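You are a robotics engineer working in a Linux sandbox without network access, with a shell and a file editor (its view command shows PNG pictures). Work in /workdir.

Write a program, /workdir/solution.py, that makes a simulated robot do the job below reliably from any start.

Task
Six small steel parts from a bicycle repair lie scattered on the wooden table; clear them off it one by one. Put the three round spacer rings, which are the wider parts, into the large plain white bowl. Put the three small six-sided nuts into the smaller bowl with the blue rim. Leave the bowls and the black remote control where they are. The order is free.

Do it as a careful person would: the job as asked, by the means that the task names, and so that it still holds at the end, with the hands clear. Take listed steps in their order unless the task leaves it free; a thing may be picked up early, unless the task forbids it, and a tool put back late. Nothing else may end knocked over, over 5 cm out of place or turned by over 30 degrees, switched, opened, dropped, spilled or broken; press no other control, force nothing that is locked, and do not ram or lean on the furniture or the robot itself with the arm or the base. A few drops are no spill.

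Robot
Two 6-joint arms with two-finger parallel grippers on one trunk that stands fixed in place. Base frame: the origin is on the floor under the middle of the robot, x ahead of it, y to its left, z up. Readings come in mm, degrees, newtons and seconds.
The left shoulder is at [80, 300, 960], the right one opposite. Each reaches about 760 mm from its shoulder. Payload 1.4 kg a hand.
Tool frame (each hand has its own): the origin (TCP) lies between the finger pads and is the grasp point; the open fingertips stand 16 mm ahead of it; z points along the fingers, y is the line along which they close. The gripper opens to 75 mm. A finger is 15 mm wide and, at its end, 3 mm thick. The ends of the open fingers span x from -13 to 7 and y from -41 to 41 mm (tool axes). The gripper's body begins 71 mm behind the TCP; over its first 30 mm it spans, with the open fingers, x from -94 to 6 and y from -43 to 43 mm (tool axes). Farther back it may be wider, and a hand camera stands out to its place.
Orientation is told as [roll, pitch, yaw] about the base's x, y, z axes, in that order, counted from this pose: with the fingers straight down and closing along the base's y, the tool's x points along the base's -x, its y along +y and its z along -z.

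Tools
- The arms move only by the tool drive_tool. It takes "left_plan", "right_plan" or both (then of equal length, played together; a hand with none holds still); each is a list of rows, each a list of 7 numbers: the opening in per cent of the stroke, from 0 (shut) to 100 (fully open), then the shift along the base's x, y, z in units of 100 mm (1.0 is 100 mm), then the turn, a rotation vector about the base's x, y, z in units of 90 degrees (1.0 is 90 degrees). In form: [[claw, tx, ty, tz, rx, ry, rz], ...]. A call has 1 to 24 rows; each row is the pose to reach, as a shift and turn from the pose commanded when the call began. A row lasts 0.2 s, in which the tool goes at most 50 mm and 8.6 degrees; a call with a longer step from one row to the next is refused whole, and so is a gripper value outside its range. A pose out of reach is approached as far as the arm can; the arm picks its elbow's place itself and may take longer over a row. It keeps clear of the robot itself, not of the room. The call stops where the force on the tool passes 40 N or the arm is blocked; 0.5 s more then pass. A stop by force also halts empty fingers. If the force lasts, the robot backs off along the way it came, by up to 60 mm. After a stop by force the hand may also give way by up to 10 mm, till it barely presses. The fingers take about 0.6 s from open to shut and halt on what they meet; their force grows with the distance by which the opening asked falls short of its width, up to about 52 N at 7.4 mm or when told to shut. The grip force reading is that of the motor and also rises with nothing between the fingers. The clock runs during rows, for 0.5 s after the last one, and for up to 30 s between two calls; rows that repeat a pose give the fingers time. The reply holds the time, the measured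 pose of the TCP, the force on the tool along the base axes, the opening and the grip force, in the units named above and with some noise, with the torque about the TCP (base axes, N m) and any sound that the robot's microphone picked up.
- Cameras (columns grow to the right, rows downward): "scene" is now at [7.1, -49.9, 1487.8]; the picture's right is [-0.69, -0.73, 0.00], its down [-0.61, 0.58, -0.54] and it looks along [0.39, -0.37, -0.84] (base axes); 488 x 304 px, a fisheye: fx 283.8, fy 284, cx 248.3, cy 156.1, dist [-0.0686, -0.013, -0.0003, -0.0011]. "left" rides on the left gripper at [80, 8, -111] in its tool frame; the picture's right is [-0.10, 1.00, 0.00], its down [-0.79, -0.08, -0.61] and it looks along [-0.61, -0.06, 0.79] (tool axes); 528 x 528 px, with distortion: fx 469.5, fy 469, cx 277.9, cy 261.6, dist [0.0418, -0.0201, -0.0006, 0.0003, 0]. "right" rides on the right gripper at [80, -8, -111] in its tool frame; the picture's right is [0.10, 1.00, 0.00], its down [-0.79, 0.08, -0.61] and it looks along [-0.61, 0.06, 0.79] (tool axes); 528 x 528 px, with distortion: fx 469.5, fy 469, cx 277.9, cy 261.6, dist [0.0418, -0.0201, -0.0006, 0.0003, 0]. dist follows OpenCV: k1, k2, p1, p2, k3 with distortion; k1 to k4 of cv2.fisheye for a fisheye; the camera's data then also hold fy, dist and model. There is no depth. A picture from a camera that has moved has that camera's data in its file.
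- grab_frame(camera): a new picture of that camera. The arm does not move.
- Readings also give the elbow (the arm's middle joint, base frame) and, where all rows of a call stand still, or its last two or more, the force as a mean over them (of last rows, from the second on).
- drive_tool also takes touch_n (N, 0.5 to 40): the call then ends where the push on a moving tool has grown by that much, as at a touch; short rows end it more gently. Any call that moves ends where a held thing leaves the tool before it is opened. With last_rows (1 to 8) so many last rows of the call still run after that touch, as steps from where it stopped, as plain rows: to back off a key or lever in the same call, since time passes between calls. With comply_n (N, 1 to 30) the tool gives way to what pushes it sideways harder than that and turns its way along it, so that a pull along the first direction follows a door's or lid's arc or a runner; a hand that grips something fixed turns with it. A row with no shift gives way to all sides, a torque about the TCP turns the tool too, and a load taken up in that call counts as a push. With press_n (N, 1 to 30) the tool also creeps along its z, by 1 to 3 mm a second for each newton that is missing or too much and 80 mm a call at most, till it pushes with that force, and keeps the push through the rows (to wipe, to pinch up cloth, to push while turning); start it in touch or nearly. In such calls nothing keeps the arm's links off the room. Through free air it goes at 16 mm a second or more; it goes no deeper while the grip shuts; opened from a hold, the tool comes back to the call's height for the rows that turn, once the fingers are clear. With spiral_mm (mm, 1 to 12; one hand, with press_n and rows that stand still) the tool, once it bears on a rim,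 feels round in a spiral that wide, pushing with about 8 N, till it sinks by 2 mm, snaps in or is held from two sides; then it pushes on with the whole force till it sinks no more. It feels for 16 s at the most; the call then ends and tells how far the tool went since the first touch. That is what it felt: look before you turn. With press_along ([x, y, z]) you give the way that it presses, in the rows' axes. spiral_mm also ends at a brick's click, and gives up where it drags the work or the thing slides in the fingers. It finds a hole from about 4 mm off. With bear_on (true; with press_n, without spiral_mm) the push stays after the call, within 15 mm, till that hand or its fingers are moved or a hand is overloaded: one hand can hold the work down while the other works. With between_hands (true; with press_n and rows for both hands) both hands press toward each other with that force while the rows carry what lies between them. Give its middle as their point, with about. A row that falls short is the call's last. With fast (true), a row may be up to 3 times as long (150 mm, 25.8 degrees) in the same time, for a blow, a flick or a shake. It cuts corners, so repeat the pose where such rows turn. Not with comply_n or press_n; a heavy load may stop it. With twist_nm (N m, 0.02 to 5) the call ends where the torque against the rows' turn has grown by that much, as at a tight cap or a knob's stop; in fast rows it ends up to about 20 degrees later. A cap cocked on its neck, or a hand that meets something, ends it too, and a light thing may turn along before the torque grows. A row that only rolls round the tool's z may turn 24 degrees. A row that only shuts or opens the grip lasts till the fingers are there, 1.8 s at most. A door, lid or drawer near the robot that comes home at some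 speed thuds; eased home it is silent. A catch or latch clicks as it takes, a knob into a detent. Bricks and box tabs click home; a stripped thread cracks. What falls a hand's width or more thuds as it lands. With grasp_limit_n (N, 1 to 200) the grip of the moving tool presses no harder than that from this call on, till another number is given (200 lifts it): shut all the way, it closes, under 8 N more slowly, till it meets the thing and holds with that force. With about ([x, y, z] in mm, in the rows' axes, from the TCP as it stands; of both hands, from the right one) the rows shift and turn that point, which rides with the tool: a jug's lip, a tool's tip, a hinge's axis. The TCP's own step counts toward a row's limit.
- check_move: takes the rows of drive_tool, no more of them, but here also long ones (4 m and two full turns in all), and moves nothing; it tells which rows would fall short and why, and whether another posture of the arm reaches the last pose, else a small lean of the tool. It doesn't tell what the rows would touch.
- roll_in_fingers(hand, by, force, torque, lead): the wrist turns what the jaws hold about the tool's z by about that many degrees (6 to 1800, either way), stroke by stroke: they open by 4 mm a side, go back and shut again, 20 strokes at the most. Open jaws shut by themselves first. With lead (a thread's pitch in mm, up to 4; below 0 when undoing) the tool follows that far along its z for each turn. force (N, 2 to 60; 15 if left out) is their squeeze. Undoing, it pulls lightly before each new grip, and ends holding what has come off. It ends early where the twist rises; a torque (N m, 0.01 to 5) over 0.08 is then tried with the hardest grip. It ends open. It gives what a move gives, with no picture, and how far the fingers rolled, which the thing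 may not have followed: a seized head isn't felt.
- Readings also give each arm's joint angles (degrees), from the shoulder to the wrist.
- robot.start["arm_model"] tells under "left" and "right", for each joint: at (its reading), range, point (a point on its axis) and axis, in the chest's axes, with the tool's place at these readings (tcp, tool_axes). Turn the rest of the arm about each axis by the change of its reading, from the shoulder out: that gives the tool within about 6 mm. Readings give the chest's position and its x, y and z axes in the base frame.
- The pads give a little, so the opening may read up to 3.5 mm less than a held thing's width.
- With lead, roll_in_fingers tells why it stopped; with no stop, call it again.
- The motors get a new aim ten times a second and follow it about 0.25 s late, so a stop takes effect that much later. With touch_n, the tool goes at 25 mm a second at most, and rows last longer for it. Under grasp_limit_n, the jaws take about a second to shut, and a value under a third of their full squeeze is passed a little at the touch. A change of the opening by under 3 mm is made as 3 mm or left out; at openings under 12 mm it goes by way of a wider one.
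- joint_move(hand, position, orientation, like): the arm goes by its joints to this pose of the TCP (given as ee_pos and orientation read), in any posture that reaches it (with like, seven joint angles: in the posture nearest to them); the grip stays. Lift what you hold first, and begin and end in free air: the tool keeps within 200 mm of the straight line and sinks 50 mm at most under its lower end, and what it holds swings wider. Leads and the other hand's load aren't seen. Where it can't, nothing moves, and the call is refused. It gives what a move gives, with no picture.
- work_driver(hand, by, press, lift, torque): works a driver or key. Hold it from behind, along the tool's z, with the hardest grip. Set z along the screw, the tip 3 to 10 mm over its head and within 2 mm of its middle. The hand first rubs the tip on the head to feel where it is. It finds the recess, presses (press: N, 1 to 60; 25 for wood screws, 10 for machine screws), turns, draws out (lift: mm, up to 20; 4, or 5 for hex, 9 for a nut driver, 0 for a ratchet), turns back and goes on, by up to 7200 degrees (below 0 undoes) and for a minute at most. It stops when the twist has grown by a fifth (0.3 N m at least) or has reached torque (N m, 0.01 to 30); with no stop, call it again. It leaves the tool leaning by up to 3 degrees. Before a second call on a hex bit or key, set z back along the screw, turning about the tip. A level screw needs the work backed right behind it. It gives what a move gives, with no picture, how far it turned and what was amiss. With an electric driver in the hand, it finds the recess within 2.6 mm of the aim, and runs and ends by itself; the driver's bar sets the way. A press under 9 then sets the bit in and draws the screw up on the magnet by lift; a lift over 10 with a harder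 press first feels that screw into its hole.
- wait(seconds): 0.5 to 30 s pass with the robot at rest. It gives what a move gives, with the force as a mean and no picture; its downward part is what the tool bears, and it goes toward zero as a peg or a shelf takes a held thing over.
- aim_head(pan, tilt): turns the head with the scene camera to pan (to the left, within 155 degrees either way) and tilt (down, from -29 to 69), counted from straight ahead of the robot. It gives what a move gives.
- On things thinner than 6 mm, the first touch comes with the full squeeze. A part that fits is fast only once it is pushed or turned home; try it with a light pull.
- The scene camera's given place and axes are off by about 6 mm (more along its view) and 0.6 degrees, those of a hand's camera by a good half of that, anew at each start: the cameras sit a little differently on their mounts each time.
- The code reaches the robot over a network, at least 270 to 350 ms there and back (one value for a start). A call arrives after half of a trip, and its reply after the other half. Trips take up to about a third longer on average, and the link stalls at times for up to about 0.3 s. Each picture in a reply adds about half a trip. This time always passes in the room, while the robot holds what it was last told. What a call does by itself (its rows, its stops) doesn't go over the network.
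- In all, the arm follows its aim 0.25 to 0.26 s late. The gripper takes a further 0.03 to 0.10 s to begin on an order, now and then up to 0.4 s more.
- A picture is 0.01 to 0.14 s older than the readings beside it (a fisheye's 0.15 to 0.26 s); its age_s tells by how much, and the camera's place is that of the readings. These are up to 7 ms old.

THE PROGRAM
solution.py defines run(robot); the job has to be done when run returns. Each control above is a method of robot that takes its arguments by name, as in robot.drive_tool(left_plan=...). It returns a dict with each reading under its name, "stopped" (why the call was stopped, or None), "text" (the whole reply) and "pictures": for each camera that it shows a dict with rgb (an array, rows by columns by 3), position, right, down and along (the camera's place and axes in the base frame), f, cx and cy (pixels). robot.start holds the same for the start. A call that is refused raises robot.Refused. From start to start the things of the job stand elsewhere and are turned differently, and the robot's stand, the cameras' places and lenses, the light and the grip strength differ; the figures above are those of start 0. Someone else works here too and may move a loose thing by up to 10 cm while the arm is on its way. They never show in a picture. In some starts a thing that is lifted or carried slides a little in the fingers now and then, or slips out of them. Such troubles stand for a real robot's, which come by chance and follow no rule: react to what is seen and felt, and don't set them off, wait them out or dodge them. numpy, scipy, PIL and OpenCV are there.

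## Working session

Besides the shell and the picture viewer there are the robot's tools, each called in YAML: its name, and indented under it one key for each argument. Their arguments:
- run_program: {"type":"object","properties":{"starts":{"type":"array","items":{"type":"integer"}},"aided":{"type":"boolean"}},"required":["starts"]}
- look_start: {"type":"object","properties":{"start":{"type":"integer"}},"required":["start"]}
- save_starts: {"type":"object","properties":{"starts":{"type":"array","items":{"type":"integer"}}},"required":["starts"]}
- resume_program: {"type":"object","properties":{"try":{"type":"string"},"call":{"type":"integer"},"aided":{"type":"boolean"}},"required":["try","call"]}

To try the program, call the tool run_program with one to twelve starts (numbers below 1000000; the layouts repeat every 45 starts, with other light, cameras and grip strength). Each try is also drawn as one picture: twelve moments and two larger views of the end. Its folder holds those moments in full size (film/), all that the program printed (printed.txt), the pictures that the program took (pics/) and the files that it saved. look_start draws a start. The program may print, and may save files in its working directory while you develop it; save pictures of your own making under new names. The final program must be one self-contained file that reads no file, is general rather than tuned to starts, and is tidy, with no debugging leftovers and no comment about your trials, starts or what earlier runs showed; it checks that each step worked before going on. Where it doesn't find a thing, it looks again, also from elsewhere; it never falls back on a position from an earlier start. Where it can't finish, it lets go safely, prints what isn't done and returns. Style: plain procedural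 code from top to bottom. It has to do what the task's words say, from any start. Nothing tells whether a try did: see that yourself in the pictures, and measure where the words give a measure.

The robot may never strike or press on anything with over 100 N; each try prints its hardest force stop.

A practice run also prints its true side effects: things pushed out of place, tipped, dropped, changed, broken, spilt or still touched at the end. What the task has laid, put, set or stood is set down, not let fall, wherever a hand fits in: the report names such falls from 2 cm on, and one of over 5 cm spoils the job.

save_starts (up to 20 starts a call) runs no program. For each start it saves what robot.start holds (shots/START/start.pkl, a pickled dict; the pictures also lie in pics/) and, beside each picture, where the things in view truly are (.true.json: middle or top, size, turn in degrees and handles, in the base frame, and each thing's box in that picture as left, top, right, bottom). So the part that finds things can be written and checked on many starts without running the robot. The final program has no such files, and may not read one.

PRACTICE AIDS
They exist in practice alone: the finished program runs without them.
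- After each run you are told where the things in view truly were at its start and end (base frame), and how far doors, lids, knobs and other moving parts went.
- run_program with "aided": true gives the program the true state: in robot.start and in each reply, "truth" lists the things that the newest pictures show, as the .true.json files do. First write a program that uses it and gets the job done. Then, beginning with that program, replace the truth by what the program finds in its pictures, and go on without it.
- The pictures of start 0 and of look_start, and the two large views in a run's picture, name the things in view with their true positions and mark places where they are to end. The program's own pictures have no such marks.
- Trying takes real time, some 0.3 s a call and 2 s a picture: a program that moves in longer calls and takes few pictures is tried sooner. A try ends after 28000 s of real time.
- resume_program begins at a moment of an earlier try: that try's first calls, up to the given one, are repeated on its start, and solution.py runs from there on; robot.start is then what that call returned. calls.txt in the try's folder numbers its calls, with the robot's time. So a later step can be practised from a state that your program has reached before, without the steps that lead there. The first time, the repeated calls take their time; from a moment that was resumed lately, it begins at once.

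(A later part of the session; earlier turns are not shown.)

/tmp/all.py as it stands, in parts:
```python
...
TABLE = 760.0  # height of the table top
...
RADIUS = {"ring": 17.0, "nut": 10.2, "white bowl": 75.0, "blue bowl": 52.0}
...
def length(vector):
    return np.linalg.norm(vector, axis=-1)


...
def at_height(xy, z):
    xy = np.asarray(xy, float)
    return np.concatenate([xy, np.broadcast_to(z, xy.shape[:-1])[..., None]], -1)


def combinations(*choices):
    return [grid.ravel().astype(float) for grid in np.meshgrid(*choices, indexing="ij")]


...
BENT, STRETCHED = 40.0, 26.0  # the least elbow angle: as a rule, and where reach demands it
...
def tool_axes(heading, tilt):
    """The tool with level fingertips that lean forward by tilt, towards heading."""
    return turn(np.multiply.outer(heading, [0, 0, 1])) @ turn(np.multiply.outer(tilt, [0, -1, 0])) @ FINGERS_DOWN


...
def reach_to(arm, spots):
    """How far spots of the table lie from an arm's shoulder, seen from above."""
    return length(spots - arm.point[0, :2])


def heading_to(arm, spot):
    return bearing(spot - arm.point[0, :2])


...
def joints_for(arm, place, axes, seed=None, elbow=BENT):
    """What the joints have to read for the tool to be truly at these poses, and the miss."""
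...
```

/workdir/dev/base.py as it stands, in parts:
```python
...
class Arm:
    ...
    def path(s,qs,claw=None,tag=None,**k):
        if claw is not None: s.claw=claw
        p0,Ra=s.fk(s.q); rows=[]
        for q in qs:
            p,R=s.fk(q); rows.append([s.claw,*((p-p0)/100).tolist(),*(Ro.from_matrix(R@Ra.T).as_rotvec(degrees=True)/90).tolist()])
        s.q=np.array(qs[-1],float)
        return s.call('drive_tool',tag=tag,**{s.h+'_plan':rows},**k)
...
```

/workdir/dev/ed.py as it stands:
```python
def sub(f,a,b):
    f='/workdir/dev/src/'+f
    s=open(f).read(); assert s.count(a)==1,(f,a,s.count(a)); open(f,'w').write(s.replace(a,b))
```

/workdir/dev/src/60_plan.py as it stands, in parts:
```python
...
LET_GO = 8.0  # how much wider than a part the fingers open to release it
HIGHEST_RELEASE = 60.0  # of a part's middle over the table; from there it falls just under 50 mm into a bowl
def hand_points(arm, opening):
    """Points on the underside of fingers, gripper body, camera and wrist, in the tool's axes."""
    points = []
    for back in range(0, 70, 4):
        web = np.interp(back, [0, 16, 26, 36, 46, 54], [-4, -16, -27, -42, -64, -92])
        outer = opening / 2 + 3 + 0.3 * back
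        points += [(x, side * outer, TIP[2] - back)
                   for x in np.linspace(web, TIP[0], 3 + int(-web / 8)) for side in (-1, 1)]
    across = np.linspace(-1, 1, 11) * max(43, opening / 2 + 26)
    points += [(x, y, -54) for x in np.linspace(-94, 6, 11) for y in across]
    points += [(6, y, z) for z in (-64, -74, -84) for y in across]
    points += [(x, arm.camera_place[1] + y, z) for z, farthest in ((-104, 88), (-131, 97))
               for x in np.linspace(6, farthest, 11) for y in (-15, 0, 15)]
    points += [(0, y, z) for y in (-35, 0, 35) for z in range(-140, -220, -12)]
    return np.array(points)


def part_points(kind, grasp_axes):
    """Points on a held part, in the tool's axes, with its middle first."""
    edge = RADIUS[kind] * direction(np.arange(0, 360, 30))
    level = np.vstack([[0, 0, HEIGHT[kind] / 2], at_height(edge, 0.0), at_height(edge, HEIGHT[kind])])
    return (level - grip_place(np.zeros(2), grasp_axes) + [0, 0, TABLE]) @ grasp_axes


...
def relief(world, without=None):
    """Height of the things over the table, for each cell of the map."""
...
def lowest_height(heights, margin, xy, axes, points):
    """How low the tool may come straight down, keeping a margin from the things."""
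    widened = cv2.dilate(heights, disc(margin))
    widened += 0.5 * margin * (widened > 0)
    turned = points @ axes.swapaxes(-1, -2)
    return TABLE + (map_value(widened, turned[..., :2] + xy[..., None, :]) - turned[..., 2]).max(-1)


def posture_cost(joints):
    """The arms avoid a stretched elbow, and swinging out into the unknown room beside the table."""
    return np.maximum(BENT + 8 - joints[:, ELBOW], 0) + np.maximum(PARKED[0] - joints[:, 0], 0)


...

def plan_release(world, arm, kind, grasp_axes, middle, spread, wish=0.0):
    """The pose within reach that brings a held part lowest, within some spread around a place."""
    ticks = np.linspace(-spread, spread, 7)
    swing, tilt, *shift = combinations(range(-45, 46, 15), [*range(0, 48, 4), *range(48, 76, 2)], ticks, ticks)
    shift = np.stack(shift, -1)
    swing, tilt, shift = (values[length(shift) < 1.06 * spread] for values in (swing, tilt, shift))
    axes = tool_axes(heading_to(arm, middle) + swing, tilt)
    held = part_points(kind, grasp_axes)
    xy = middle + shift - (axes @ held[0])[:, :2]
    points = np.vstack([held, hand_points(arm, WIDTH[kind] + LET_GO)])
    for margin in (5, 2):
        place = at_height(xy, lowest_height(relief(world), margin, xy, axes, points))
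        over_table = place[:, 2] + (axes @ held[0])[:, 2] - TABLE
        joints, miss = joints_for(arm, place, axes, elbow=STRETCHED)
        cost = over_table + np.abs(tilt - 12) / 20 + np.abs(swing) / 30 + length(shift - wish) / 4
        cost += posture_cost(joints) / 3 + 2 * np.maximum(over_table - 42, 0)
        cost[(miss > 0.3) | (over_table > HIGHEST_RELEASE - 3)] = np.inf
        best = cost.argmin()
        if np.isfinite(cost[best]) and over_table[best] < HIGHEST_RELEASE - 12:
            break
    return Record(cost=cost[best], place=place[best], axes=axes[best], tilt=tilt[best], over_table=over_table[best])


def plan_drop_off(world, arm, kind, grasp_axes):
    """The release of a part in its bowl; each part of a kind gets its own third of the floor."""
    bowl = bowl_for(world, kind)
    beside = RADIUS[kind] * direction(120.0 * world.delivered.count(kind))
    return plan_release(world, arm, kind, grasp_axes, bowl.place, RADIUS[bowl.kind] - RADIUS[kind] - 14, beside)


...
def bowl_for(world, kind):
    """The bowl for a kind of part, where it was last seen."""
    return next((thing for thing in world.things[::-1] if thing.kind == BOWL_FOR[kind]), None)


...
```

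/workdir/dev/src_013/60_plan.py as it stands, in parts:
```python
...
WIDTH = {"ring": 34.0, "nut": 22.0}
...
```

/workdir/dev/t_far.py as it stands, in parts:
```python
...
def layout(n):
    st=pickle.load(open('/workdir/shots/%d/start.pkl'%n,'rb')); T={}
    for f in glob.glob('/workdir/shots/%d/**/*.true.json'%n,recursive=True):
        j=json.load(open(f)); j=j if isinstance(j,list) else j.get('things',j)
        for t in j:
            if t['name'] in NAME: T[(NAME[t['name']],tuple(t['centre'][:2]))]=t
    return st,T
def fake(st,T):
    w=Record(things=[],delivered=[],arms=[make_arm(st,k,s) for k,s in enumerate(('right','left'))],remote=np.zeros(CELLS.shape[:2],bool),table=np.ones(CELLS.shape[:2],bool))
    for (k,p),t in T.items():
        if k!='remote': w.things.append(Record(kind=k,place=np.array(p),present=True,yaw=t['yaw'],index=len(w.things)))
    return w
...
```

```bash
cd /workdir/dev; export OMP_NUM_THREADS=1 OPENBLAS_NUM_THREADS=1
python3 - <<'E'
import sys; sys.path.insert(0,'/workdir/dev')
from ed import sub
sub('60_plan.py','((-104, 88), (-131, 97))','((-104, 88), (-146, 111))')
E
cat > /tmp/t_f.py <<'E'
import sys; sys.path.insert(0,'/workdir/dev')
from t_far import *
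def best(w,arm,kind,gaxes,elbow,nt,tilts,swings,margin=2):
    bowl=bowl_for(w,kind); spread=RADIUS[bowl.kind]-RADIUS[kind]-14; middle=bowl.place
    ticks=np.linspace(-spread,spread,nt)
    swing,tilt,*shift=combinations(swings,tilts,ticks,ticks); shift=np.stack(shift,-1)
    swing,tilt,shift=(v[length(shift)<1.06*spread] for v in (swing,tilt,shift))
    axes=tool_axes(heading_to(arm,middle)+swing,tilt); held=part_points(kind,gaxes)
    xy=middle+shift-(axes@held[0])[:,:2]; points=np.vstack([held,hand_points(arm,WIDTH[kind]+LET_GO)])
    place=at_height(xy,lowest_height(relief(w),margin,xy,axes,points)); over=place[:,2]+(axes@held[0])[:,2]-TABLE
    j,miss=joints_for(arm,place,axes,elbow=elbow); over[miss>0.3]=np.inf; k=over.argmin()
    return '%.1f t%d s%d e%.0f %s'%(over[k],tilt[k],swing[k],j[k,2],shift[k])
cases=[('white bowl',(765,69),'ring',1),('blue bowl',(815,-202),'nut',0),('blue bowl',(768,11),'nut',1),('blue bowl',(809,-145),'nut',0),('white bowl',(741,-11),'ring',0),('white bowl',(732,40),'ring',1)]
st,T=layout(25)
for b,p,kind,a in cases:
    w=fake(st,{}); w.things.append(Record(kind=b,place=np.array(p,float),present=True,index=0)); arm=w.arms[a]
    print(b,p,'reach %.0f'%reach_to(arm,np.array(p)))
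    for gt in (12.,45.):
      for el in (22,26):
        print('  grasp',gt,'elbow',el,'|',best(w,arm,kind,tool_axes(0.,gt),el,7,range(56,76,2),range(-15,16,15)),'| fine',best(w,arm,kind,tool_axes(0.,gt),el,19,range(56,76,1),[0]))
E
time python3 /tmp/t_f.py
```

```text
white bowl (765, 69) reach 742
  grasp 12.0 elbow 22 | 52.6 t64 s0 e25 [0. 0.] | fine 52.2 t70 s0 e22 [14.7 -4.9]
  grasp 12.0 elbow 26 | 52.6 t64 s0 e26 [0. 0.] | fine 52.6 t64 s0 e26 [0. 0.]
  grasp 45.0 elbow 22 | 48.9 t64 s0 e23 [0. 0.] | fine 48.9 t64 s0 e23 [0. 0.]
  grasp 45.0 elbow 26 | 51.3 t66 s0 e33 [0. 0.] | fine 49.9 t65 s0 e29 [0. 0.]
blue bowl (815, -202) reach 761
  grasp 12.0 elbow 22 | 47.6 t68 s0 e26 [-9.3  0. ] | fine 47.0 t69 s0 e24 [-6.2  0. ]
  grasp 12.0 elbow 26 | 47.6 t68 s0 e26 [-9.3  0. ] | fine 47.6 t68 s0 e27 [-9.3 -3.1]
  grasp 45.0 elbow 22 | 44.0 t68 s0 e23 [-9.3  0. ] | fine 43.4 t69 s0 e22 [-6.2 -3.1]
  grasp 45.0 elbow 26 | 46.3 t66 s0 e32 [-18.5   0. ] | fine 43.5 t67 s0 e26 [-12.4  -3.1]
blue bowl (768, 11) reach 765
  grasp 12.0 elbow 22 | 49.1 t68 s0 e25 [-9.3  9.3] | fine 48.1 t69 s0 e25 [-9.3  3.1]
  grasp 12.0 elbow 26 | 50.3 t70 s0 e27 [-9.3  0. ] | fine 49.1 t68 s0 e26 [-12.4   3.1]
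  grasp 45.0 elbow 22 | 45.5 t68 s0 e22 [-9.3  9.3] | fine 44.5 t69 s0 e22 [-9.3  3.1]
  grasp 45.0 elbow 26 | 46.7 t70 s0 e31 [-9.3  9.3] | fine 45.1 t67 s0 e27 [-15.4   6.2]
blue bowl (809, -145) reach 765
  grasp 12.0 elbow 22 | 49.8 t66 s0 e28 [-18.5   0. ] | fine 48.1 t69 s0 e24 [-9.3 -3.1]
  grasp 12.0 elbow 26 | 49.8 t66 s0 e28 [-18.5   0. ] | fine 49.1 t68 s0 e27 [-12.4  -6.2]
  grasp 45.0 elbow 22 | 46.3 t66 s0 e25 [-18.5   0. ] | fine 44.5 t69 s0 e22 [-9.3 -3.1]
  grasp 45.0 elbow 26 | 46.7 t70 s0 e26 [-9.3  0. ] | fine 45.5 t68 s0 e29 [-15.4  -3.1]
white bowl (741, -11) reach 740
  grasp 12.0 elbow 22 | 53.9 t64 s0 e29 [0. 0.] | fine 50.9 t69 s0 e22 [14.7  4.9]
  grasp 12.0 elbow 26 | 53.9 t64 s0 e29 [0. 0.] | fine 52.2 t70 s0 e27 [14.7  4.9]
  grasp 45.0 elbow 22 | 48.9 t64 s0 e28 [0. 0.] | fine 47.9 t63 s0 e22 [0. 0.]
  grasp 45.0 elbow 26 | 48.9 t64 s0 e28 [0. 0.] | fine 48.8 t62 s0 e26 [-4.9  0. ]
white bowl (732, 40) reach 721
  grasp 12.0 elbow 22 | 44.6 t64 s15 e28 [14.7  0. ] | fine 42.1 t62 s0 e22 [14.7 -9.8]
  grasp 12.0 elbow 26 | 44.6 t64 s15 e28 [14.7  0. ] | fine 42.1 t62 s0 e27 [14.7 -4.9]
  grasp 45.0 elbow 22 | 41.4 t64 s15 e26 [14.7  0. ] | fine 36.5 t60 s0 e22 [ 9.8 -4.9]
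  grasp 45.0 elbow 26 | 41.4 t64 s15 e26 [14.7  0. ] | fine 40.1 t63 s0 e26 [14.7 -9.8]
real	0m21.194s
user	0m19.394s
sys	0m1.604s
```

```bash
cd /workdir/dev; export OMP_NUM_THREADS=1 OPENBLAS_NUM_THREADS=1
python3 - <<'E'
import re
f='/workdir/dev/src/60_plan.py'; s=open(f).read()
a=s.index('def plan_release('); b=s.index('def plan_drop_off(')
s=s[:a]+'''def plan_release(world, arm, kind, grasp_axes, middle, spread, wish=0.0):
    """The pose within reach that brings a held part lowest, within some spread around a place."""
    held = part_points(kind, grasp_axes)
    points = np.vstack([held, hand_points(arm, WIDTH[kind] + LET_GO)])
    best = Record(cost=np.inf, over_table=np.inf)
    # A far bowl takes nearly level fingers close over its rim, and a finer search.
    for margin, tilts, count in ((5, [*range(0, 48, 4), *range(48, 74, 2)], 7), (2, range(56, 72), 13)):
        ticks = np.linspace(-spread, spread, count)
        swing, tilt, *shift = combinations(range(-45, 46, 15), tilts, ticks, ticks)
        shift = np.stack(shift, -1)
        swing, tilt, shift = (values[length(shift) < 1.06 * spread] for values in (swing, tilt, shift))
        axes = tool_axes(heading_to(arm, middle) + swing, tilt)
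        xy = middle + shift - (axes @ held[0])[:, :2]
        place = at_height(xy, lowest_height(relief(world), margin, xy, axes, points))
        over_table = place[:, 2] + (axes @ held[0])[:, 2] - TABLE
        joints, miss = joints_for(arm, place, axes, elbow=STRETCHED)
        cost = over_table + np.abs(tilt - 12) / 20 + np.abs(swing) / 30 + length(shift - wish) / 4
        cost += posture_cost(joints) / 3 + 2 * np.maximum(over_table - 42, 0)
        cost[(miss > 0.3) | (over_table > HIGHEST_RELEASE - 3)] = np.inf
        if cost.min() < best.cost:
            index = cost.argmin()
            best = Record(cost=cost[index], place=place[index], axes=axes[index], tilt=tilt[index],
                          over_table=over_table[index])
        if best.over_table < HIGHEST_RELEASE - 12 or reach_to(arm, middle) > 850:
            break
    return best


'''+s[b:]
open(f,'w').write(s)
E
cat > /tmp/t_g.py <<'E'
import sys; sys.path.insert(0,'/workdir/dev')
from t_far import *
import resource
cases=[('white bowl',(765,69),'ring',1),('blue bowl',(815,-202),'nut',0),('blue bowl',(768,11),'nut',1),('blue bowl',(809,-145),'nut',0),('white bowl',(741,-11),'ring',0),('white bowl',(732,40),'ring',1),('white bowl',(785,69),'ring',1),('blue bowl',(845,-202),'nut',0)]
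st,T=layout(25)
for b,p,kind,a in cases:
    w=fake(st,{}); w.things.append(Record(kind=b,place=np.array(p,float),present=True,index=0)); arm=w.arms[a]
    out=[]; t=time.process_time()
    for k in range(3):
        r=plan_drop_off(w,arm,kind,tool_axes(0.,12.)); w.delivered.append(kind)
        out.append('%.1f t%d'%(r.over_table,r.tilt) if np.isfinite(r.cost) else 'none')
    print(b,p,'reach %.0f'%reach_to(arm,np.array(p)),out,'%.1f s'%((time.process_time()-t)/3))
print(resource.getrusage(0).ru_maxrss/1024,'MB')
E
python3 /tmp/t_g.py
```

```text
white bowl (765, 69) reach 742 ['52.6 t64', '52.6 t64', '52.6 t64'] 2.7 s
blue bowl (815, -202) reach 761 ['47.6 t68', '47.6 t68', '47.6 t68'] 2.5 s
blue bowl (768, 11) reach 765 ['48.1 t69', '48.1 t69', '48.1 t69'] 2.5 s
blue bowl (809, -145) reach 765 ['49.1 t68', '49.1 t68', '49.1 t68'] 2.5 s
white bowl (741, -11) reach 740 ['54.1 t71', '53.0 t61', '53.0 t61'] 2.6 s
white bowl (732, 40) reach 721 ['41.6 t65', '41.6 t65', '41.6 t65'] 2.5 s
white bowl (785, 69) reach 761 ['none', 'none', 'none'] 2.4 s
blue bowl (845, -202) reach 791 ['none', 'none', 'none'] 2.6 s
749.4609375 MB
```

```bash
cd /workdir/dev; export OMP_NUM_THREADS=1 OPENBLAS_NUM_THREADS=1
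python3 - <<'E'
import sys; sys.path.insert(0,'/workdir/dev')
from ed import sub
sub('60_plan.py','''    # A far bowl takes nearly level fingers close over its rim, and a finer search.
    for margin, tilts, count in ((5, [*range(0, 48, 4), *range(48, 74, 2)], 7), (2, range(56, 72), 13)):
        ticks = np.linspace(-spread, spread, count)
        swing, tilt, *shift = combinations(range(-45, 46, 15), tilts, ticks, ticks)
''','''    wide = 5, range(-45, 46, 15), [*range(0, 48, 4), *range(48, 72, 2)], np.linspace(-spread, spread, 7)
    fine = 2, (-15, 0, 15), range(56, 71), np.linspace(-spread, spread, 13)  # close over a far bowl's rim
    for margin, swings, tilts, ticks in (wide, fine):
        swing, tilt, *shift = combinations(swings, tilts, ticks, ticks)
''')
sub('60_plan.py',' or reach_to(arm, middle) > 850:',':')
E
python3 /tmp/t_g.py; python3 t_plan.py > /tmp/plan.txt; grep -cE "NONE|RELAY" /tmp/plan.txt; grep -E "NONE|RELAY|>(4[5-9]|5[0-9])" /tmp/plan.txt; sh build.sh;  cat src/*.py | awk 'length>120'
```

```text
white bowl (765, 69) reach 742 ['52.6 t64', '52.6 t64', '52.6 t64'] 1.4 s
blue bowl (815, -202) reach 761 ['47.6 t68', '47.6 t68', '47.6 t68'] 1.4 s
blue bowl (768, 11) reach 765 ['48.1 t69', '48.1 t69', '48.1 t69'] 1.4 s
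blue bowl (809, -145) reach 765 ['49.1 t68', '49.1 t68', '49.1 t68'] 1.4 s
white bowl (741, -11) reach 740 ['53.6 t67', '53.0 t61', '53.0 t61'] 1.4 s
white bowl (732, 40) reach 721 ['41.6 t65', '41.6 t65', '41.6 t65'] 1.3 s
white bowl (785, 69) reach 761 ['none', 'none', 'none'] 1.4 s
blue bowl (845, -202) reach 791 ['none', 'none', 'none'] 1.4 s
375.5546875 MB
0
3 rL g4 e57>33 t54 e34 | rL g5 e47>33 t54 e34 | rL g12 e58>32 t54 e33 | nR g15 e48>46 t68 e28 | nR g11 e58>47 t68 e29 | nR g4 e82>49 t68 e29
5 rL g12 e53>46 t67 e30 | rR g2 e51>36 t56 e34 | rR g1 e68>37 t56 e34 | nR g3 e54>18 t36 e50 | nR g2 e86>17 t36 e50 | nR g2 e68>18 t36 e50
12 rL g4 e53>42 t63 e30 | rL g1 e65>44 t63 e29 | rL g10 e47>48 t62 e29 | nR g4 e49>41 t64 e42 | nR g5 e56>41 t64 e42 | nR g5 e89>42 t64 e42
15 rR g14 e58>49 t64 e28 | rR g4 e60>51 t70 e26 | rR g2 e61>52 t70 e26 | nR g10 e50>15 t36 e47 | nR g2 e90>18 t36 e48 | nR g7 e50>16 t36 e47
18 rL g4 e56>22 t44 e36 | rL g1 e82>28 t48 e49 | rL g1 e76>28 t48 e49 | nL g22 e48>46 t69 e30 | nL g1 e57>48 t69 e26 | nL g18 e53>46 t68 e28
19 rL g2 e60>17 t20 e65 | rL g11 e95>17 t20 e64 | rL g9 e48>17 t28 e80 | nR g3 e61>47 t66 e27 | nR g2 e70>47 t66 e27 | nR g5 e53>45 t66 e27
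25 rL g14 e57>51 t67 e26 | rL g9 e49>51 t64 e26 | rL g12 e48>51 t67 e26
1193 ../solution.py
```

run_program:
  starts: [469,468,2025,2026,2027,2028,2029,2030,2031,2032,2033,2034]

```text
start 469: the program ran to its end; ended at 426 s after 228 calls; force stops 0; side effects: axle nut was let fall 2 cm into its place; picture: runs/026_start469/film.png
truly, at the start (base frame, mm): stem spacer middle [573.0, 269.0, 765.0], turned 20.0 degrees; cereal bowl middle [542.0, 125.0, 796.0], turned 175.0 degrees; stem spacer middle [488.0, 238.0, 765.0], turned 30.0 degrees; stem spacer middle [544.0, -52.0, 765.0], turned 124.0 degrees; axle nut middle [548.0, -246.0, 764.0], turned 83.0 degrees; prep bowl middle [772.0, -75.0, 786.0], turned -77.0 degrees; axle nut middle [495.0, -114.0, 764.0], turned -71.0 degrees; axle nut middle [608.0, -280.0, 764.0], turned -20.0 degrees
truly, at the end (base frame, mm): stem spacer middle [526.0, 113.0, 772.0], turned 4.0 degrees; cereal bowl middle [542.0, 125.0, 796.0], turned 175.0 degrees; stem spacer middle [558.0, 124.0, 772.0], turned 74.0 degrees; stem spacer middle [540.0, 148.0, 777.0], turned 145.0 degrees; prep bowl middle [769.0, -75.0, 786.0], turned -70.0 degrees
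truly, parts that move: remote power button slides from 0 (shut) to 4 (open) mm: -0 at the start, -0 to -0 on the way, -0 at the end; remote channel button slides from 0 (shut) to 4 (open) mm: -0 at the start, -0 to -0 on the way, -0 at the end
The rings are in the white bowl.
The nuts are in the blue bowl.

start 468: the program ran to its end; ended at 517 s after 256 calls; force stops 0; side effects: axle nut was let fall 3 cm into its place; axle nut was let fall 2 cm into its place; picture: runs/026_start468/film.png
truly, at the start (base frame, mm): stem spacer middle [600.0, 357.0, 765.0], turned 136.0 degrees; cereal bowl middle [710.0, 217.0, 796.0], turned 93.0 degrees; stem spacer middle [498.0, 221.0, 765.0], turned -111.0 degrees; stem spacer middle [486.0, 127.0, 765.0], turned 125.0 degrees; axle nut middle [643.0, -53.0, 764.0], turned -12.0 degrees; prep bowl middle [768.0, 11.0, 786.0], turned 119.0 degrees; axle nut middle [498.0, 63.0, 764.0], turned -179.0 degrees; axle nut middle [543.0, -130.0, 764.0], turned 35.0 degrees
truly, at the end (base frame, mm): stem spacer middle [707.0, 217.0, 782.0], turned 115.0 degrees; cereal bowl middle [710.0, 217.0, 796.0], turned 93.0 degrees; axle nut middle [784.0, 7.0, 771.0], turned -46.0 degrees; prep bowl middle [767.0, 10.0, 786.0], turned 117.0 degrees
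truly, parts that move: remote channel button slides from 0 (shut) to 4 (open) mm: -0 at the start, -0 to -0 on the way, -0 at the end; remote power button slides from 0 (shut) to 4 (open) mm: -0 at the start, -0 to -0 on the way, -0 at the end
The rings are in the white bowl.
The nuts are in the blue bowl.

start 2025: the program ran to its end; ended at 663 s after 375 calls; force stops 0; side effects: none; picture: runs/026_start2025/film.png
truly, at the start (base frame, mm): stem spacer middle [458.0, 4.0, 765.0], turned 144.0 degrees; cereal bowl middle [608.0, -57.0, 796.0], turned -115.0 degrees; stem spacer middle [411.0, -120.0, 765.0], turned 38.0 degrees; stem spacer middle [574.0, -218.0, 765.0], turned -35.0 degrees; axle nut middle [520.0, -226.0, 764.0], turned -85.0 degrees; prep bowl middle [718.0, -260.0, 786.0], turned 22.0 degrees; axle nut middle [581.0, -307.0, 764.0], turned -122.0 degrees
truly, at the end (base frame, mm): stem spacer middle [605.0, -38.0, 778.0], turned 106.0 degrees; cereal bowl middle [608.0, -57.0, 796.0], turned -115.0 degrees; stem spacer middle [597.0, -74.0, 772.0], turned -5.0 degrees; axle nut middle [740.0, -252.0, 779.0], turned -96.0 degrees; prep bowl middle [719.0, -259.0, 786.0], turned 25.0 degrees
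truly, parts that move: remote power button slides from 0 (shut) to 4 (open) mm: -0 at the start, -0 to -0 on the way, -0 at the end; remote channel button slides from 0 (shut) to 4 (open) mm: -0 at the start, -0 to -0 on the way, -0 at the end
The rings are in the white bowl.
The nuts are in the blue bowl.

start 2026: the program ran to its end; ended at 471 s after 253 calls; force stops 0; side effects: none; picture: runs/026_start2026/film.png
truly, at the start (base frame, mm): stem spacer middle [498.0, 211.0, 765.0], turned -26.0 degrees; cereal bowl middle [673.0, 3.0, 796.0], turned -74.0 degrees; stem spacer middle [510.0, -80.0, 765.0], turned 74.0 degrees; stem spacer middle [429.0, -181.0, 765.0], turned -81.0 degrees; prep bowl middle [570.0, -233.0, 786.0], turned 0.0 degrees; axle nut middle [485.0, -142.0, 764.0], turned -7.0 degrees
truly, at the end (base frame, mm): cereal bowl middle [673.0, 3.0, 796.0], turned -74.0 degrees; stem spacer middle [672.0, 2.0, 782.0], turned 69.0 degrees; axle nut middle [565.0, -244.0, 775.0], turned -155.0 degrees; prep bowl middle [570.0, -233.0, 786.0], turned 0.0 degrees; axle nut middle [580.0, -232.0, 771.0], turned -20.0 degrees; axle nut middle [570.0, -216.0, 775.0], turned -90.0 degrees
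truly, parts that move: remote channel button slides from 0 (shut) to 4 (open) mm: -0 at the start, -0 to -0 on the way, -0 at the end; remote power button slides from 0 (shut) to 4 (open) mm: -0 at the start, -0 to -0 on the way, -0 at the end
The rings are in the white bowl.
The nuts are in the blue bowl.

start 2027: the program ran to its end; ended at 436 s after 223 calls; force stops 0; side effects: none; picture: runs/026_start2027/film.png
truly, at the start (base frame, mm): stem spacer middle [470.0, 382.0, 765.0], turned -123.0 degrees; cereal bowl middle [582.0, 203.0, 796.0], turned -58.0 degrees; stem spacer middle [365.0, 322.0, 765.0], turned -137.0 degrees; stem spacer middle [388.0, 139.0, 765.0], turned 120.0 degrees; axle nut middle [553.0, -78.0, 764.0], turned -99.0 degrees; prep bowl middle [583.0, 19.0, 786.0], turned -93.0 degrees; axle nut middle [445.0, -1.0, 764.0], turned -155.0 degrees; axle nut middle [541.0, -187.0, 764.0], turned 65.0 degrees
truly, at the end (base frame, mm): stem spacer middle [571.0, 186.0, 777.0], turned -153.0 degrees; cereal bowl middle [582.0, 203.0, 796.0], turned -58.0 degrees; stem spacer middle [600.0, 203.0, 772.0], turned -148.0 degrees; stem spacer middle [566.0, 215.0, 772.0], turned 135.0 degrees; axle nut middle [577.0, 7.0, 775.0], turned -109.0 degrees; prep bowl middle [583.0, 19.0, 786.0], turned -93.0 degrees; axle nut middle [592.0, 17.0, 771.0], turned -129.0 degrees; axle nut middle [577.0, 35.0, 771.0], turned 63.0 degrees
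truly, parts that move: remote power button slides from 0 (shut) to 4 (open) mm: -0 at the start, -0 to -0 on the way, -0 at the end; remote channel button slides from 0 (shut) to 4 (open) mm: -0 at the start, -0 to -0 on the way, -0 at the end
The rings are in the white bowl.
The nuts are in the blue bowl.

start 2028: the program ran to its end; ended at 495 s after 256 calls; force stops 0; side effects: axle nut was let fall 3 cm into its place; picture: runs/026_start2028/film.png
truly, at the start (base frame, mm): stem spacer middle [565.0, 102.0, 765.0], turned 127.0 degrees; cereal bowl middle [695.0, 36.0, 796.0], turned -88.0 degrees; stem spacer middle [495.0, -48.0, 765.0], turned 144.0 degrees; stem spacer middle [509.0, -105.0, 765.0], turned 95.0 degrees; prep bowl middle [809.0, -145.0, 786.0], turned -139.0 degrees; axle nut middle [632.0, -203.0, 764.0], turned 144.0 degrees; axle nut middle [504.0, -292.0, 764.0], turned 115.0 degrees
truly, at the end (base frame, mm): cereal bowl middle [695.0, 36.0, 796.0], turned -88.0 degrees; stem spacer middle [706.0, 25.0, 782.0], turned 80.0 degrees; prep bowl middle [809.0, -147.0, 786.0], turned -142.0 degrees
truly, parts that move: remote power button slides from 0 (shut) to 4 (open) mm: -0 at the start, -0 to -0 on the way, -0 at the end; remote channel button slides from 0 (shut) to 4 (open) mm: -0 at the start, -0 to -0 on the way, -0 at the end
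The rings are in the white bowl.
The nuts are in the blue bowl.

start 2029: the program ran to its end; ended at 471 s after 245 calls; force stops 0; side effects: none; picture: runs/026_start2029/film.png
truly, at the start (base frame, mm): stem spacer middle [445.0, 349.0, 765.0], turned 153.0 degrees; cereal bowl middle [601.0, 224.0, 796.0], turned 158.0 degrees; stem spacer middle [441.0, 224.0, 765.0], turned 177.0 degrees; stem spacer middle [450.0, 135.0, 765.0], turned -136.0 degrees; axle nut middle [659.0, -85.0, 764.0], turned -67.0 degrees; prep bowl middle [609.0, 38.0, 786.0], turned -107.0 degrees; axle nut middle [473.0, -38.0, 764.0], turned 66.0 degrees; axle nut middle [608.0, -103.0, 764.0], turned 101.0 degrees
truly, at the end (base frame, mm): stem spacer middle [588.0, 240.0, 772.0], turned 136.0 degrees; cereal bowl middle [601.0, 224.0, 796.0], turned 158.0 degrees; stem spacer middle [617.0, 222.0, 772.0], turned 171.0 degrees; stem spacer middle [585.0, 209.0, 777.0], turned -140.0 degrees; axle nut middle [598.0, 44.0, 771.0], turned -61.0 degrees; prep bowl middle [609.0, 38.0, 786.0], turned -107.0 degrees; axle nut middle [617.0, 35.0, 771.0], turned 56.0 degrees; axle nut middle [605.0, 36.0, 779.0], turned 118.0 degrees
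truly, parts that move: remote power button slides from 0 (shut) to 4 (open) mm: -0 at the start, -0 to -0 on the way, -0 at the end; remote channel button slides from 0 (shut) to 4 (open) mm: -0 at the start, -0 to -0 on the way, -0 at the end
The rings are in the white bowl.
The nuts are in the blue bowl.

start 2030: the program ran to its end; ended at 432 s after 225 calls; force stops 0; side effects: stem spacer was let fall 3 cm into its place; stem spacer was let fall 3 cm into its place; picture: runs/026_start2030/film.png
truly, at the start (base frame, mm): stem spacer middle [652.0, 143.0, 765.0], turned -151.0 degrees; cereal bowl middle [705.0, -43.0, 796.0], turned -52.0 degrees; stem spacer middle [555.0, -114.0, 765.0], turned 40.0 degrees; stem spacer middle [476.0, -65.0, 765.0], turned -128.0 degrees; prep bowl middle [673.0, -273.0, 786.0], turned 24.0 degrees; axle nut middle [494.0, -282.0, 764.0], turned -138.0 degrees; axle nut middle [535.0, -266.0, 764.0], turned 30.0 degrees
truly, at the end (base frame, mm): stem spacer middle [718.0, -49.0, 782.0], turned 147.0 degrees; cereal bowl middle [701.0, -44.0, 796.0], turned -54.0 degrees; prep bowl middle [673.0, -273.0, 786.0], turned 24.0 degrees
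truly, parts that move: remote power button slides from 0 (shut) to 4 (open) mm: -0 at the start, -0 to -0 on the way, -0 at the end; remote channel button slides from 0 (shut) to 4 (open) mm: -0 at the start, -0 to -0 on the way, -0 at the end
The rings are in the white bowl.
The nuts are in the blue bowl.

start 2031: the program ran to its end; ended at 601 s after 320 calls; force stops 0; side effects: none; picture: runs/026_start2031/film.png
truly, at the start (base frame, mm): stem spacer middle [558.0, 172.0, 765.0], turned -71.0 degrees; cereal bowl middle [498.0, -36.0, 796.0], turned -77.0 degrees; stem spacer middle [343.0, 77.0, 765.0], turned 8.0 degrees; stem spacer middle [308.0, -76.0, 765.0], turned 9.0 degrees; axle nut middle [321.0, -155.0, 764.0], turned 120.0 degrees; prep bowl middle [515.0, -201.0, 786.0], turned 2.0 degrees; axle nut middle [370.0, -158.0, 764.0], turned 139.0 degrees; axle nut middle [429.0, -302.0, 764.0], turned -30.0 degrees
truly, at the end (base frame, mm): stem spacer middle [482.0, -51.0, 777.0], turned -100.0 degrees; cereal bowl middle [498.0, -36.0, 796.0], turned -77.0 degrees; stem spacer middle [484.0, -19.0, 772.0], turned -12.0 degrees; stem spacer middle [511.0, -34.0, 772.0], turned -4.0 degrees; axle nut middle [523.0, -199.0, 771.0], turned 105.0 degrees; prep bowl middle [515.0, -201.0, 786.0], turned 2.0 degrees
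truly, parts that move: remote power button slides from 0 (shut) to 4 (open) mm: -0 at the start, -0 to -0 on the way, -0 at the end; remote channel button slides from 0 (shut) to 4 (open) mm: -0 at the start, -0 to -0 on the way, -0 at the end
The rings are in the white bowl.
The nuts are in the blue bowl.

start 2032: the program ran to its end; ended at 488 s after 269 calls; force stops 0; side effects: none; picture: runs/026_start2032/film.png
truly, at the start (base frame, mm): stem spacer middle [580.0, 170.0, 765.0], turned -38.0 degrees; cereal bowl middle [653.0, -77.0, 796.0], turned 172.0 degrees; stem spacer middle [483.0, -107.0, 765.0], turned -59.0 degrees; stem spacer middle [506.0, -166.0, 765.0], turned -124.0 degrees; axle nut middle [651.0, -346.0, 764.0], turned 31.0 degrees; prep bowl middle [614.0, -237.0, 786.0], turned 99.0 degrees; axle nut middle [459.0, -158.0, 764.0], turned -88.0 degrees; axle nut middle [470.0, -381.0, 764.0], turned 99.0 degrees
truly, at the end (base frame, mm): stem spacer middle [663.0, -76.0, 787.0], turned -48.0 degrees; cereal bowl middle [653.0, -77.0, 796.0], turned 173.0 degrees; stem spacer middle [655.0, -54.0, 777.0], turned -104.0 degrees; axle nut middle [612.0, -249.0, 775.0], turned 25.0 degrees; prep bowl middle [613.0, -237.0, 786.0], turned 99.0 degrees; axle nut middle [624.0, -233.0, 771.0], turned -80.0 degrees
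truly, parts that move: remote power button slides from 0 (shut) to 4 (open) mm: -0 at the start, -0 to -0 on the way, -0 at the end; remote channel button slides from 0 (shut) to 4 (open) mm: -0 at the start, -0 to -0 on the way, -0 at the end
The rings are in the white bowl.
The nuts are in the blue bowl.

start 2033: the program ran to its end; ended at 1225 s after 701 calls; force stops 0; side effects: bay table is still touched; picture: runs/026_start2033/film.png
truly, at the start (base frame, mm): stem spacer middle [350.0, 254.0, 765.0], turned 55.0 degrees; cereal bowl middle [442.0, -66.0, 796.0], turned 97.0 degrees; stem spacer middle [260.0, 33.0, 765.0], turned -139.0 degrees; stem spacer middle [248.0, -108.0, 765.0], turned 73.0 degrees; axle nut middle [499.0, -232.0, 764.0], turned 177.0 degrees; prep bowl middle [386.0, -249.0, 786.0], turned 76.0 degrees; axle nut middle [329.0, -138.0, 764.0], turned -33.0 degrees; axle nut middle [240.0, -361.0, 764.0], turned 140.0 degrees
truly, at the end (base frame, mm): stem spacer middle [427.0, -81.0, 777.0], turned 19.0 degrees; cereal bowl middle [442.0, -66.0, 796.0], turned 97.0 degrees; stem spacer middle [426.0, -49.0, 772.0], turned -136.0 degrees; stem spacer middle [456.0, -66.0, 772.0], turned 61.0 degrees; axle nut middle [384.0, -236.0, 775.0], turned 163.0 degrees; prep bowl middle [386.0, -249.0, 786.0], turned 76.0 degrees; axle nut middle [395.0, -249.0, 771.0], turned -80.0 degrees; axle nut middle [240.0, -361.0, 764.0], turned 140.0 degrees
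truly, parts that move: remote channel button slides from 0 (shut) to 4 (open) mm: -0 at the start, -0 to -0 on the way, -0 at the end; remote power button slides from 0 (shut) to 4 (open) mm: -0 at the start, -0 to -0 on the way, -0 at the end
Traceback (most recent call last):
  File "solution.py", line 1153, in run
    try: _run(p)
         ~~~~^^^
  File "solution.py", line 1108, in run
    if not deliver(world, next_part(world)):
           ~~~~~~~^^^^^^^^^^^^^^^^^^^^^^^^^
  File "solution.py", line 1061, in deliver
    grasp = look_at(world, [arm], part.place) and part.present and pick(world, arm, part)
                                                                   ~~~~^^^^^^^^^^^^^^^^^^
  File "solution.py", line 1169, in pick
    g = _pick(world, arm, part)
  File "solution.py", line 957, in pick
    settle(world, arm, goal - [0, 0, 1.5], grasp.axes)
    ~~~~~~^^^^^^^^^^^^^^^^^^^^^^^^^^^^^^^^^^^^^^^^^^^^
  File "solution.py", line 675, in settle
    if not drive(world, arm, [np.where(np.abs(missing) > 0.05, goal + np.sign(missing) * lead, arm.command)]):
           ~~~~~^^^^^^^^^^^^^^^^^^^^^^^^^^^^^^^^^^^^^^^^^^^^^^^^^^^^^^^^^^^^^^^^^^^^^^^^^^^^^^^^^^^^^^^^^^^^^
  File "solution.py", line 638, in drive
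    if drive_rows(world, arm, np.column_stack([np.interp(steps, marks, angles) for angles in path.T])):
       ~~~~~~~~~~^^^^^^^^^^^^^^^^^^^^^^^^^^^^^^^^^^^^^^^^^^^^^^^^^^^^^^^^^^^^^^^^^^^^^^^^^^^^^^^^^^^^^
  File "solution.py", line 625, in drive_rows
    return move(world, arm, joints[-1], world.robot.drive_tool, grasp_limit_n=GRIP_FORCE,
  File "solution.py", line 605, in move
    reply = control(**arguments)
  File "solution.py", line 1130, in call
    if len(s.log) > 700: raise RuntimeError('too many calls')
                         ^^^^^^^^^^^^^^^^^^^^^^^^^^^^^^^^^^^^
RuntimeError: too many calls

start 2034: the program ran to its end; ended at 421 s after 217 calls; force stops 0; side effects: none; picture: runs/026_start2034/film.png
truly, at the start (base frame, mm): stem spacer middle [438.0, 197.0, 765.0], turned 105.0 degrees; cereal bowl middle [673.0, 107.0, 796.0], turned 3.0 degrees; stem spacer middle [540.0, 46.0, 765.0], turned 142.0 degrees; stem spacer middle [408.0, -95.0, 765.0], turned 91.0 degrees; axle nut middle [651.0, -243.0, 764.0], turned 140.0 degrees; prep bowl middle [708.0, -61.0, 786.0], turned -86.0 degrees; axle nut middle [525.0, -33.0, 764.0], turned -56.0 degrees; axle nut middle [495.0, -362.0, 764.0], turned 72.0 degrees
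truly, at the end (base frame, mm): cereal bowl middle [673.0, 107.0, 796.0], turned 3.0 degrees; stem spacer middle [672.0, 105.0, 782.0], turned 161.0 degrees; axle nut middle [707.0, -68.0, 776.0], turned 179.0 degrees; prep bowl middle [708.0, -61.0, 786.0], turned -86.0 degrees; axle nut middle [724.0, -52.0, 777.0], turned -118.0 degrees
truly, parts that move: remote channel button slides from 0 (shut) to 4 (open) mm: -0 at the start, -0 to -0 on the way, -0 at the end; remote power button slides from 0 (shut) to 4 (open) mm: -0 at the start, -0 to -0 on the way, -0 at the end
The rings are in the white bowl.
The nuts are in the blue bowl.
```

```bash
cd /workdir; for s in 2033 2025 2031; do echo == $s; cut -c1-200 runs/026_start$s/notes.txt | grep -vE "^ *[0-9]+ look [a-z]+ seen \[[^]]*\]$" | head -48; done
```

```text
== 2033
   5 overview [[234.0, -356.0], [238.0, -106.0], [240.0, 32.0], [322.0, -136.0], [334.0, -244.0], [348.0, 258.0], [370.0, -74.0], [380.0, -28.0], [490.0, -228.0]]
   8 look right seen ['n0'] NEW n0 [ 237.  -353.5]
  18 look left seen ['r1'] NEW r1 [355.3 252.9]
  28 look right seen ['r2', 'n3'] NEW r2 [ 250.8 -103.3] NEW n3 [ 330.7 -136.7]
  31 look right seen ['r4', 'r5'] NEW r4 [261.9  38.3] NEW r5 [363.6 263.9]
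  34 look right seen ['n3', 'b6', 'n7'] NEW b6 [ 391.8 -252.1] NEW n7 [ 505.5 -236.1]
  37 look right seen ['w8'] NEW w8 [446.9 -67.1]
  80 pick right nut 0 [ 238.9 -362.5] FAILED present True width 47.0 elbow 150.0
  86 overview [[234.0, -358.0], [238.0, -106.0], [242.0, 32.0], [322.0, -136.0], [334.0, -244.0], [348.0, 260.0], [370.0, -74.0], [490.0, -228.0]]
 101 pick right nut 3 [ 330.  -139.9] OK present True width 20.7 elbow 137.7 cost 10.1 open 46.0 head 56 tilt 25
 111 release OK 13.8 head 8 tilt 24 [ 391.3 -252.9  787.2]
 128 pick right nut 7 [ 500.5 -233.2] OK present True width 21.1 elbow 80.4 cost 3.7 open 46.0 head 29 tilt 10
 138 release OK 21.9 head 8 tilt 12 [ 384.2 -242.2  794.6]
 154 pick right ring 2 [ 249.8 -108.6] OK present True width 32.9 elbow 134.0 cost 1.0 open 58.0 head 45 tilt 10
 164 release OK 18.5 head 31 tilt 20 [454.  -68.8 789.6]
 182 pick left ring 4 [256.8  31.6] OK present True width 32.9 elbow 117.5 cost 1.0 open 58.0 head -53 tilt 10
 196 release OK 26.1 head -44 tilt 12 [423.4 -49.2 797.9]
 200 look left seen ['r1'] GONE r5
 204 overview [[234.0, -358.0], [334.0, -244.0], [348.0, 258.0], [372.0, -84.0], [380.0, -28.0], [424.0, -220.0], [466.0, -60.0]]
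 233 pick left ring 1 [348.9 255.2] OK present True width 28.9 elbow 128.7 cost 1.0 open 58.0 head -9 tilt 10
 244 release OK 27.2 head -44 tilt 16 [423.8 -78.5 798.7]
 261 look right seen [] GONE n0
 261 pick right nut 0 [ 239.8 -363.8] FAILED present False width 47.0 elbow 152.0
 267 overview [[234.0, -356.0], [334.0, -244.0], [370.0, -74.0], [380.0, -28.0], [406.0, -70.0], [440.0, -230.0]]
 270 look right seen ['n9'] NEW n9 [ 239.3 -363.2]
 293 look right seen [] GONE n9
 293 pick right nut 9 [ 240.1 -364.3] FAILED present False width 47.4 elbow 150.2
 299 overview [[234.0, -358.0], [334.0, -242.0], [370.0, -56.0], [406.0, -68.0], [450.0, -252.0]]
 302 look right seen ['b6', 'n10'] NEW n10 [ 239.6 -363.6]
 331 look right seen [] GONE n10
 331 pick right nut 10 [ 239.9 -364.4] FAILED present False width 46.2 elbow 151.6
 337 overview [[234.0, -358.0], [336.0, -244.0], [380.0, -28.0], [406.0, -70.0], [436.0, -226.0]]
 340 look right seen ['n11'] NEW n11 [ 238.8 -363.6]
 369 look right seen [] GONE n11
 369 pick right nut 11 [ 239.8 -364.3] FAILED present False width 47.0 elbow 151.7
 375 overview [[234.0, -358.0], [334.0, -244.0], [370.0, -216.0], [370.0, -70.0], [380.0, -28.0], [406.0, -72.0], [450.0, -254.0]]
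 378 look right seen ['n12'] NEW n12 [ 239.3 -363.8]
 407 look right seen [] GONE n12
 407 pick right nut 12 [ 240.3 -364.6] FAILED present False width 47.0 elbow 151.5
 413 overview [[234.0, -358.0], [336.0, -244.0], [370.0, -76.0], [406.0, -72.0], [450.0, -254.0]]
 416 look right seen ['b6', 'n13'] NEW n13 [ 239.4 -364.9]
 445 look right seen [] GONE n13
 445 pick right nut 13 [ 240.1 -365.1] FAILED present False width 47.0 elbow 151.5
 451 overview [[234.0, -358.0], [334.0, -244.0], [368.0, -216.0], [372.0, -82.0], [380.0, -30.0], [406.0, -72.0], [450.0, -252.0]]
 454 look right seen ['n14'] NEW n14 [ 238.8 -364.1]
 483 look right seen [] GONE n14
 483 pick right nut 14 [ 240.  -364.6] FAILED present False width 47.4 elbow 151.4
 489 overview [[234.0, -358.0], [336.0, -244.0], [370.0, -218.0], [370.0, -58.0], [406.0, -72.0], [450.0, -252.0]]
== 2025
   5 overview [[388.0, -120.0], [430.0, 4.0], [474.0, -392.0], [508.0, -222.0], [534.0, -48.0], [572.0, -304.0], [572.0, -216.0], [688.0, -252.0]]
   8 look right seen ['r0'] NEW r0 [ 409.9 -119.2]
  11 look right seen ['r0', 'r1'] NEW r1 [460.   15.3]
  14 look right seen ['r0', 'r1', 'r2', 'n3', 'n4', 'n5'] NEW r2 [ 564.  -214.2] NEW n3 [ 513.1 -221.8] NEW n4 [341.2 -12.9] NEW n5 [341.5   7. ]
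  18 look left seen ['r6', 'r7', 'n8'] NEW r6 [ 408.1 -141.4] NEW r7 [462.2 -16.4] NEW n8 [ 516.  -265.7]
  28 look right seen ['n9'] NEW n9 [ 489.3 -388. ] GONE n8
  31 look right seen ['r1', 'w10'] NEW w10 [608. -55.]
  34 look right seen ['r2', 'n3', 'b11', 'n12'] NEW b11 [ 727.3 -264. ] NEW n12 [ 588.2 -311.2]
  45 look right seen ['r1'] GONE r7
  48 look right seen ['r1'] GONE n4 GONE n5
  48 pick right nut 4 [343.3 -19.7] FAILED present False width 46.9 elbow 96.8
  54 overview [[388.0, -120.0], [430.0, 4.0], [474.0, -392.0], [508.0, -222.0], [534.0, -48.0], [572.0, -304.0], [572.0, -216.0], [690.0, -250.0]]
  70 pick right nut 9 [ 484.1 -398.8] OK present True width 20.9 elbow 82.8 cost 1.0 open 46.0 head -13 tilt 10
  83 release OK 24.9 head 3 tilt 50 [ 727.4 -265.   792.8]
 100 pick right nut 3 [ 521.3 -229.1] OK present True width 20.9 elbow 71.4 cost 1.9 open 46.0 head 4 tilt 10
 111 release OK 28.7 head 3 tilt 48 [ 719.4 -265.8  797. ]
 118 look right seen ['r2', 'b11', 'n13'] NEW n13 [ 555.8 -265.8] GONE n12
 118 pick right nut 12 [ 582.6 -311.1] FAILED present False width 47.0 elbow 43.5
 124 overview [[388.0, -120.0], [430.0, 4.0], [534.0, -48.0], [544.0, -260.0], [570.0, -216.0], [692.0, -252.0]]
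 154 pick right nut 13 [ 555.6 -266.8] OK present True width 20.9 elbow 55.7 cost 4.1 open 46.0 head 24 tilt 10
 169 release OK 28.7 head 3 tilt 48 [ 719.3 -264.5  797. ]
 173 look right seen ['r0', 'r1', 'w10'] GONE r6
 177 overview [[388.0, -120.0], [430.0, 4.0], [534.0, -48.0], [570.0, -216.0], [692.0, -252.0]]
 207 pick right ring 0 [ 411.3 -121.9] OK present True width 30.8 elbow 98.6 cost 1.0 open 58.0 head 27 tilt 10
 220 release OK 22.4 head 24 tilt 36 [617.4 -63.9 791.8]
 236 look right seen [] GONE r1
 236 pick right ring 1 [459.8   1.8] FAILED present False width 59.4 elbow 53.7
 242 overview [[430.0, 4.0], [534.0, -48.0], [570.0, -216.0], [632.0, -48.0], [710.0, -236.0]]
 245 look left seen ['w10', 'r14'] NEW r14 [456.2   0.3]
 275 look right seen [] GONE r14
 275 pick right ring 14 [455.6   3.1] FAILED present False width 58.9 elbow 54.2
 281 overview [[430.0, 4.0], [534.0, -48.0], [570.0, -216.0], [632.0, -48.0], [712.0, -236.0]]
 284 look left seen ['r2', 'r15'] NEW r15 [455.6   1.5]
 315 pick right ring 15 [455.8   2.4] OK present True width 31.4 elbow 53.4 cost 1.0 open 58.0 head 37 tilt 10
 325 release OK 31.5 head 24 tilt 32 [600.3 -46.8 801.3]
 342 pick right ring 2 [ 573.  -220.2] OK present True width 31.9 elbow 54.3 cost 1.5 open 58.0 head 9 tilt 15
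 356 release OK 29.9 head 39 tilt 28 [587.1 -77.3 800.9]
 361 overview [[534.0, -48.0], [598.0, -46.0], [710.0, -236.0]]
 375 cpu 102.1
== 2031
   5 overview [[314.0, -84.0], [316.0, -160.0], [326.0, 66.0], [366.0, -164.0], [424.0, -306.0], [432.0, -58.0], [478.0, -200.0], [542.0, 160.0]]
   8 look right seen ['r0', 'n1', 'n2'] NEW r0 [310.7 -73.5] NEW n1 [ 323.8 -153.3] NEW n2 [ 373.1 -157. ]
  11 look right seen ['r0', 'n1', 'n2', 'r3'] NEW r3 [345.   89.5]
  18 look left seen ['r4', 'r5', 'n6', 'n7'] NEW r4 [303.7 -60.4] NEW r5 [335.   94.9] NEW n6 [ 367.8 -136.1] NEW n7 [ 319.1 -136.8]
  28 look right seen ['n8'] NEW n8 [ 429.4 -298.6]
  31 look right seen ['w9'] NEW w9 [499.  -35.1]
  34 look right seen ['b10'] NEW b10 [ 514.4 -196.2]
  38 look left seen ['r11'] NEW r11 [569.8 180.5]
  45 look right seen ['r4', 'n6', 'n7', 'w9'] GONE r0 GONE n1 GONE n2
  56 pick right nut 7 [ 327.4 -151.6] OK present True width 20.9 elbow 125.7 cost 1.3 open 46.0 head 29 tilt 10
  66 release OK 15.7 head 12 tilt 16 [ 528.9 -199.1  788.2]
  81 pick right nut 6 [ 376.2 -154.6] OK present True width 20.9 elbow 114.5 cost 4.4 open 46.0 head 50 tilt 10
  91 release OK 21.8 head -3 tilt 8 [ 510.8 -189.2  794.8]
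 108 pick right nut 8 [ 436.8 -300. ] OK present True width 20.9 elbow 105.8 cost 1.2 open 46.0 head -0 tilt 10
 118 release OK 21.9 head 12 tilt 8 [ 510.8 -208.6  794.9]
 133 pick right ring 4 [313.4 -73.7] OK present True width 32.8 elbow 116.9 cost 1.0 open 58.0 head 42 tilt 10
 147 release OK 18.3 head 31 tilt 20 [514.7 -37.1 789.5]
 151 look right seen ['r5'] GONE r3
 155 overview [[326.0, 66.0], [432.0, -60.0], [482.0, -208.0], [522.0, -48.0], [542.0, 160.0]]
 184 look right seen [] GONE r5
 184 pick right ring 5 [349.1  78.5] FAILED present False width 56.9 elbow 69.1
 190 overview [[326.0, 66.0], [432.0, -58.0], [482.0, -210.0], [522.0, -48.0], [542.0, 160.0]]
 193 look left seen ['r12'] NEW r12 [349.3  78.7]
 223 look right seen [] GONE r12
 223 pick right ring 12 [350.   78.5] FAILED present False width 56.9 elbow 68.9
 229 overview [[326.0, 66.0], [432.0, -60.0], [482.0, -208.0], [522.0, -48.0], [542.0, 160.0]]
 232 look left seen ['w9', 'b10', 'r13'] NEW r13 [349.1  79.2]
 263 pick right ring 13 [349.9  78.7] OK present True width 31.7 elbow 68.9 cost 1.0 open 58.0 head 53 tilt 10
 273 release OK 26.1 head 31 tilt 12 [488.4 -21.4 797.9]
 291 pick left ring 11 [568.2 173.4] OK present True width 28.8 elbow 51.2 cost 1.5 open 58.0 head -14 tilt 15
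 301 release OK 28.2 head -37 tilt 24 [487.7 -47.2 799.6]
 306 overview [[432.0, -60.0], [482.0, -208.0], [502.0, -56.0]]
 320 cpu 87.5
```

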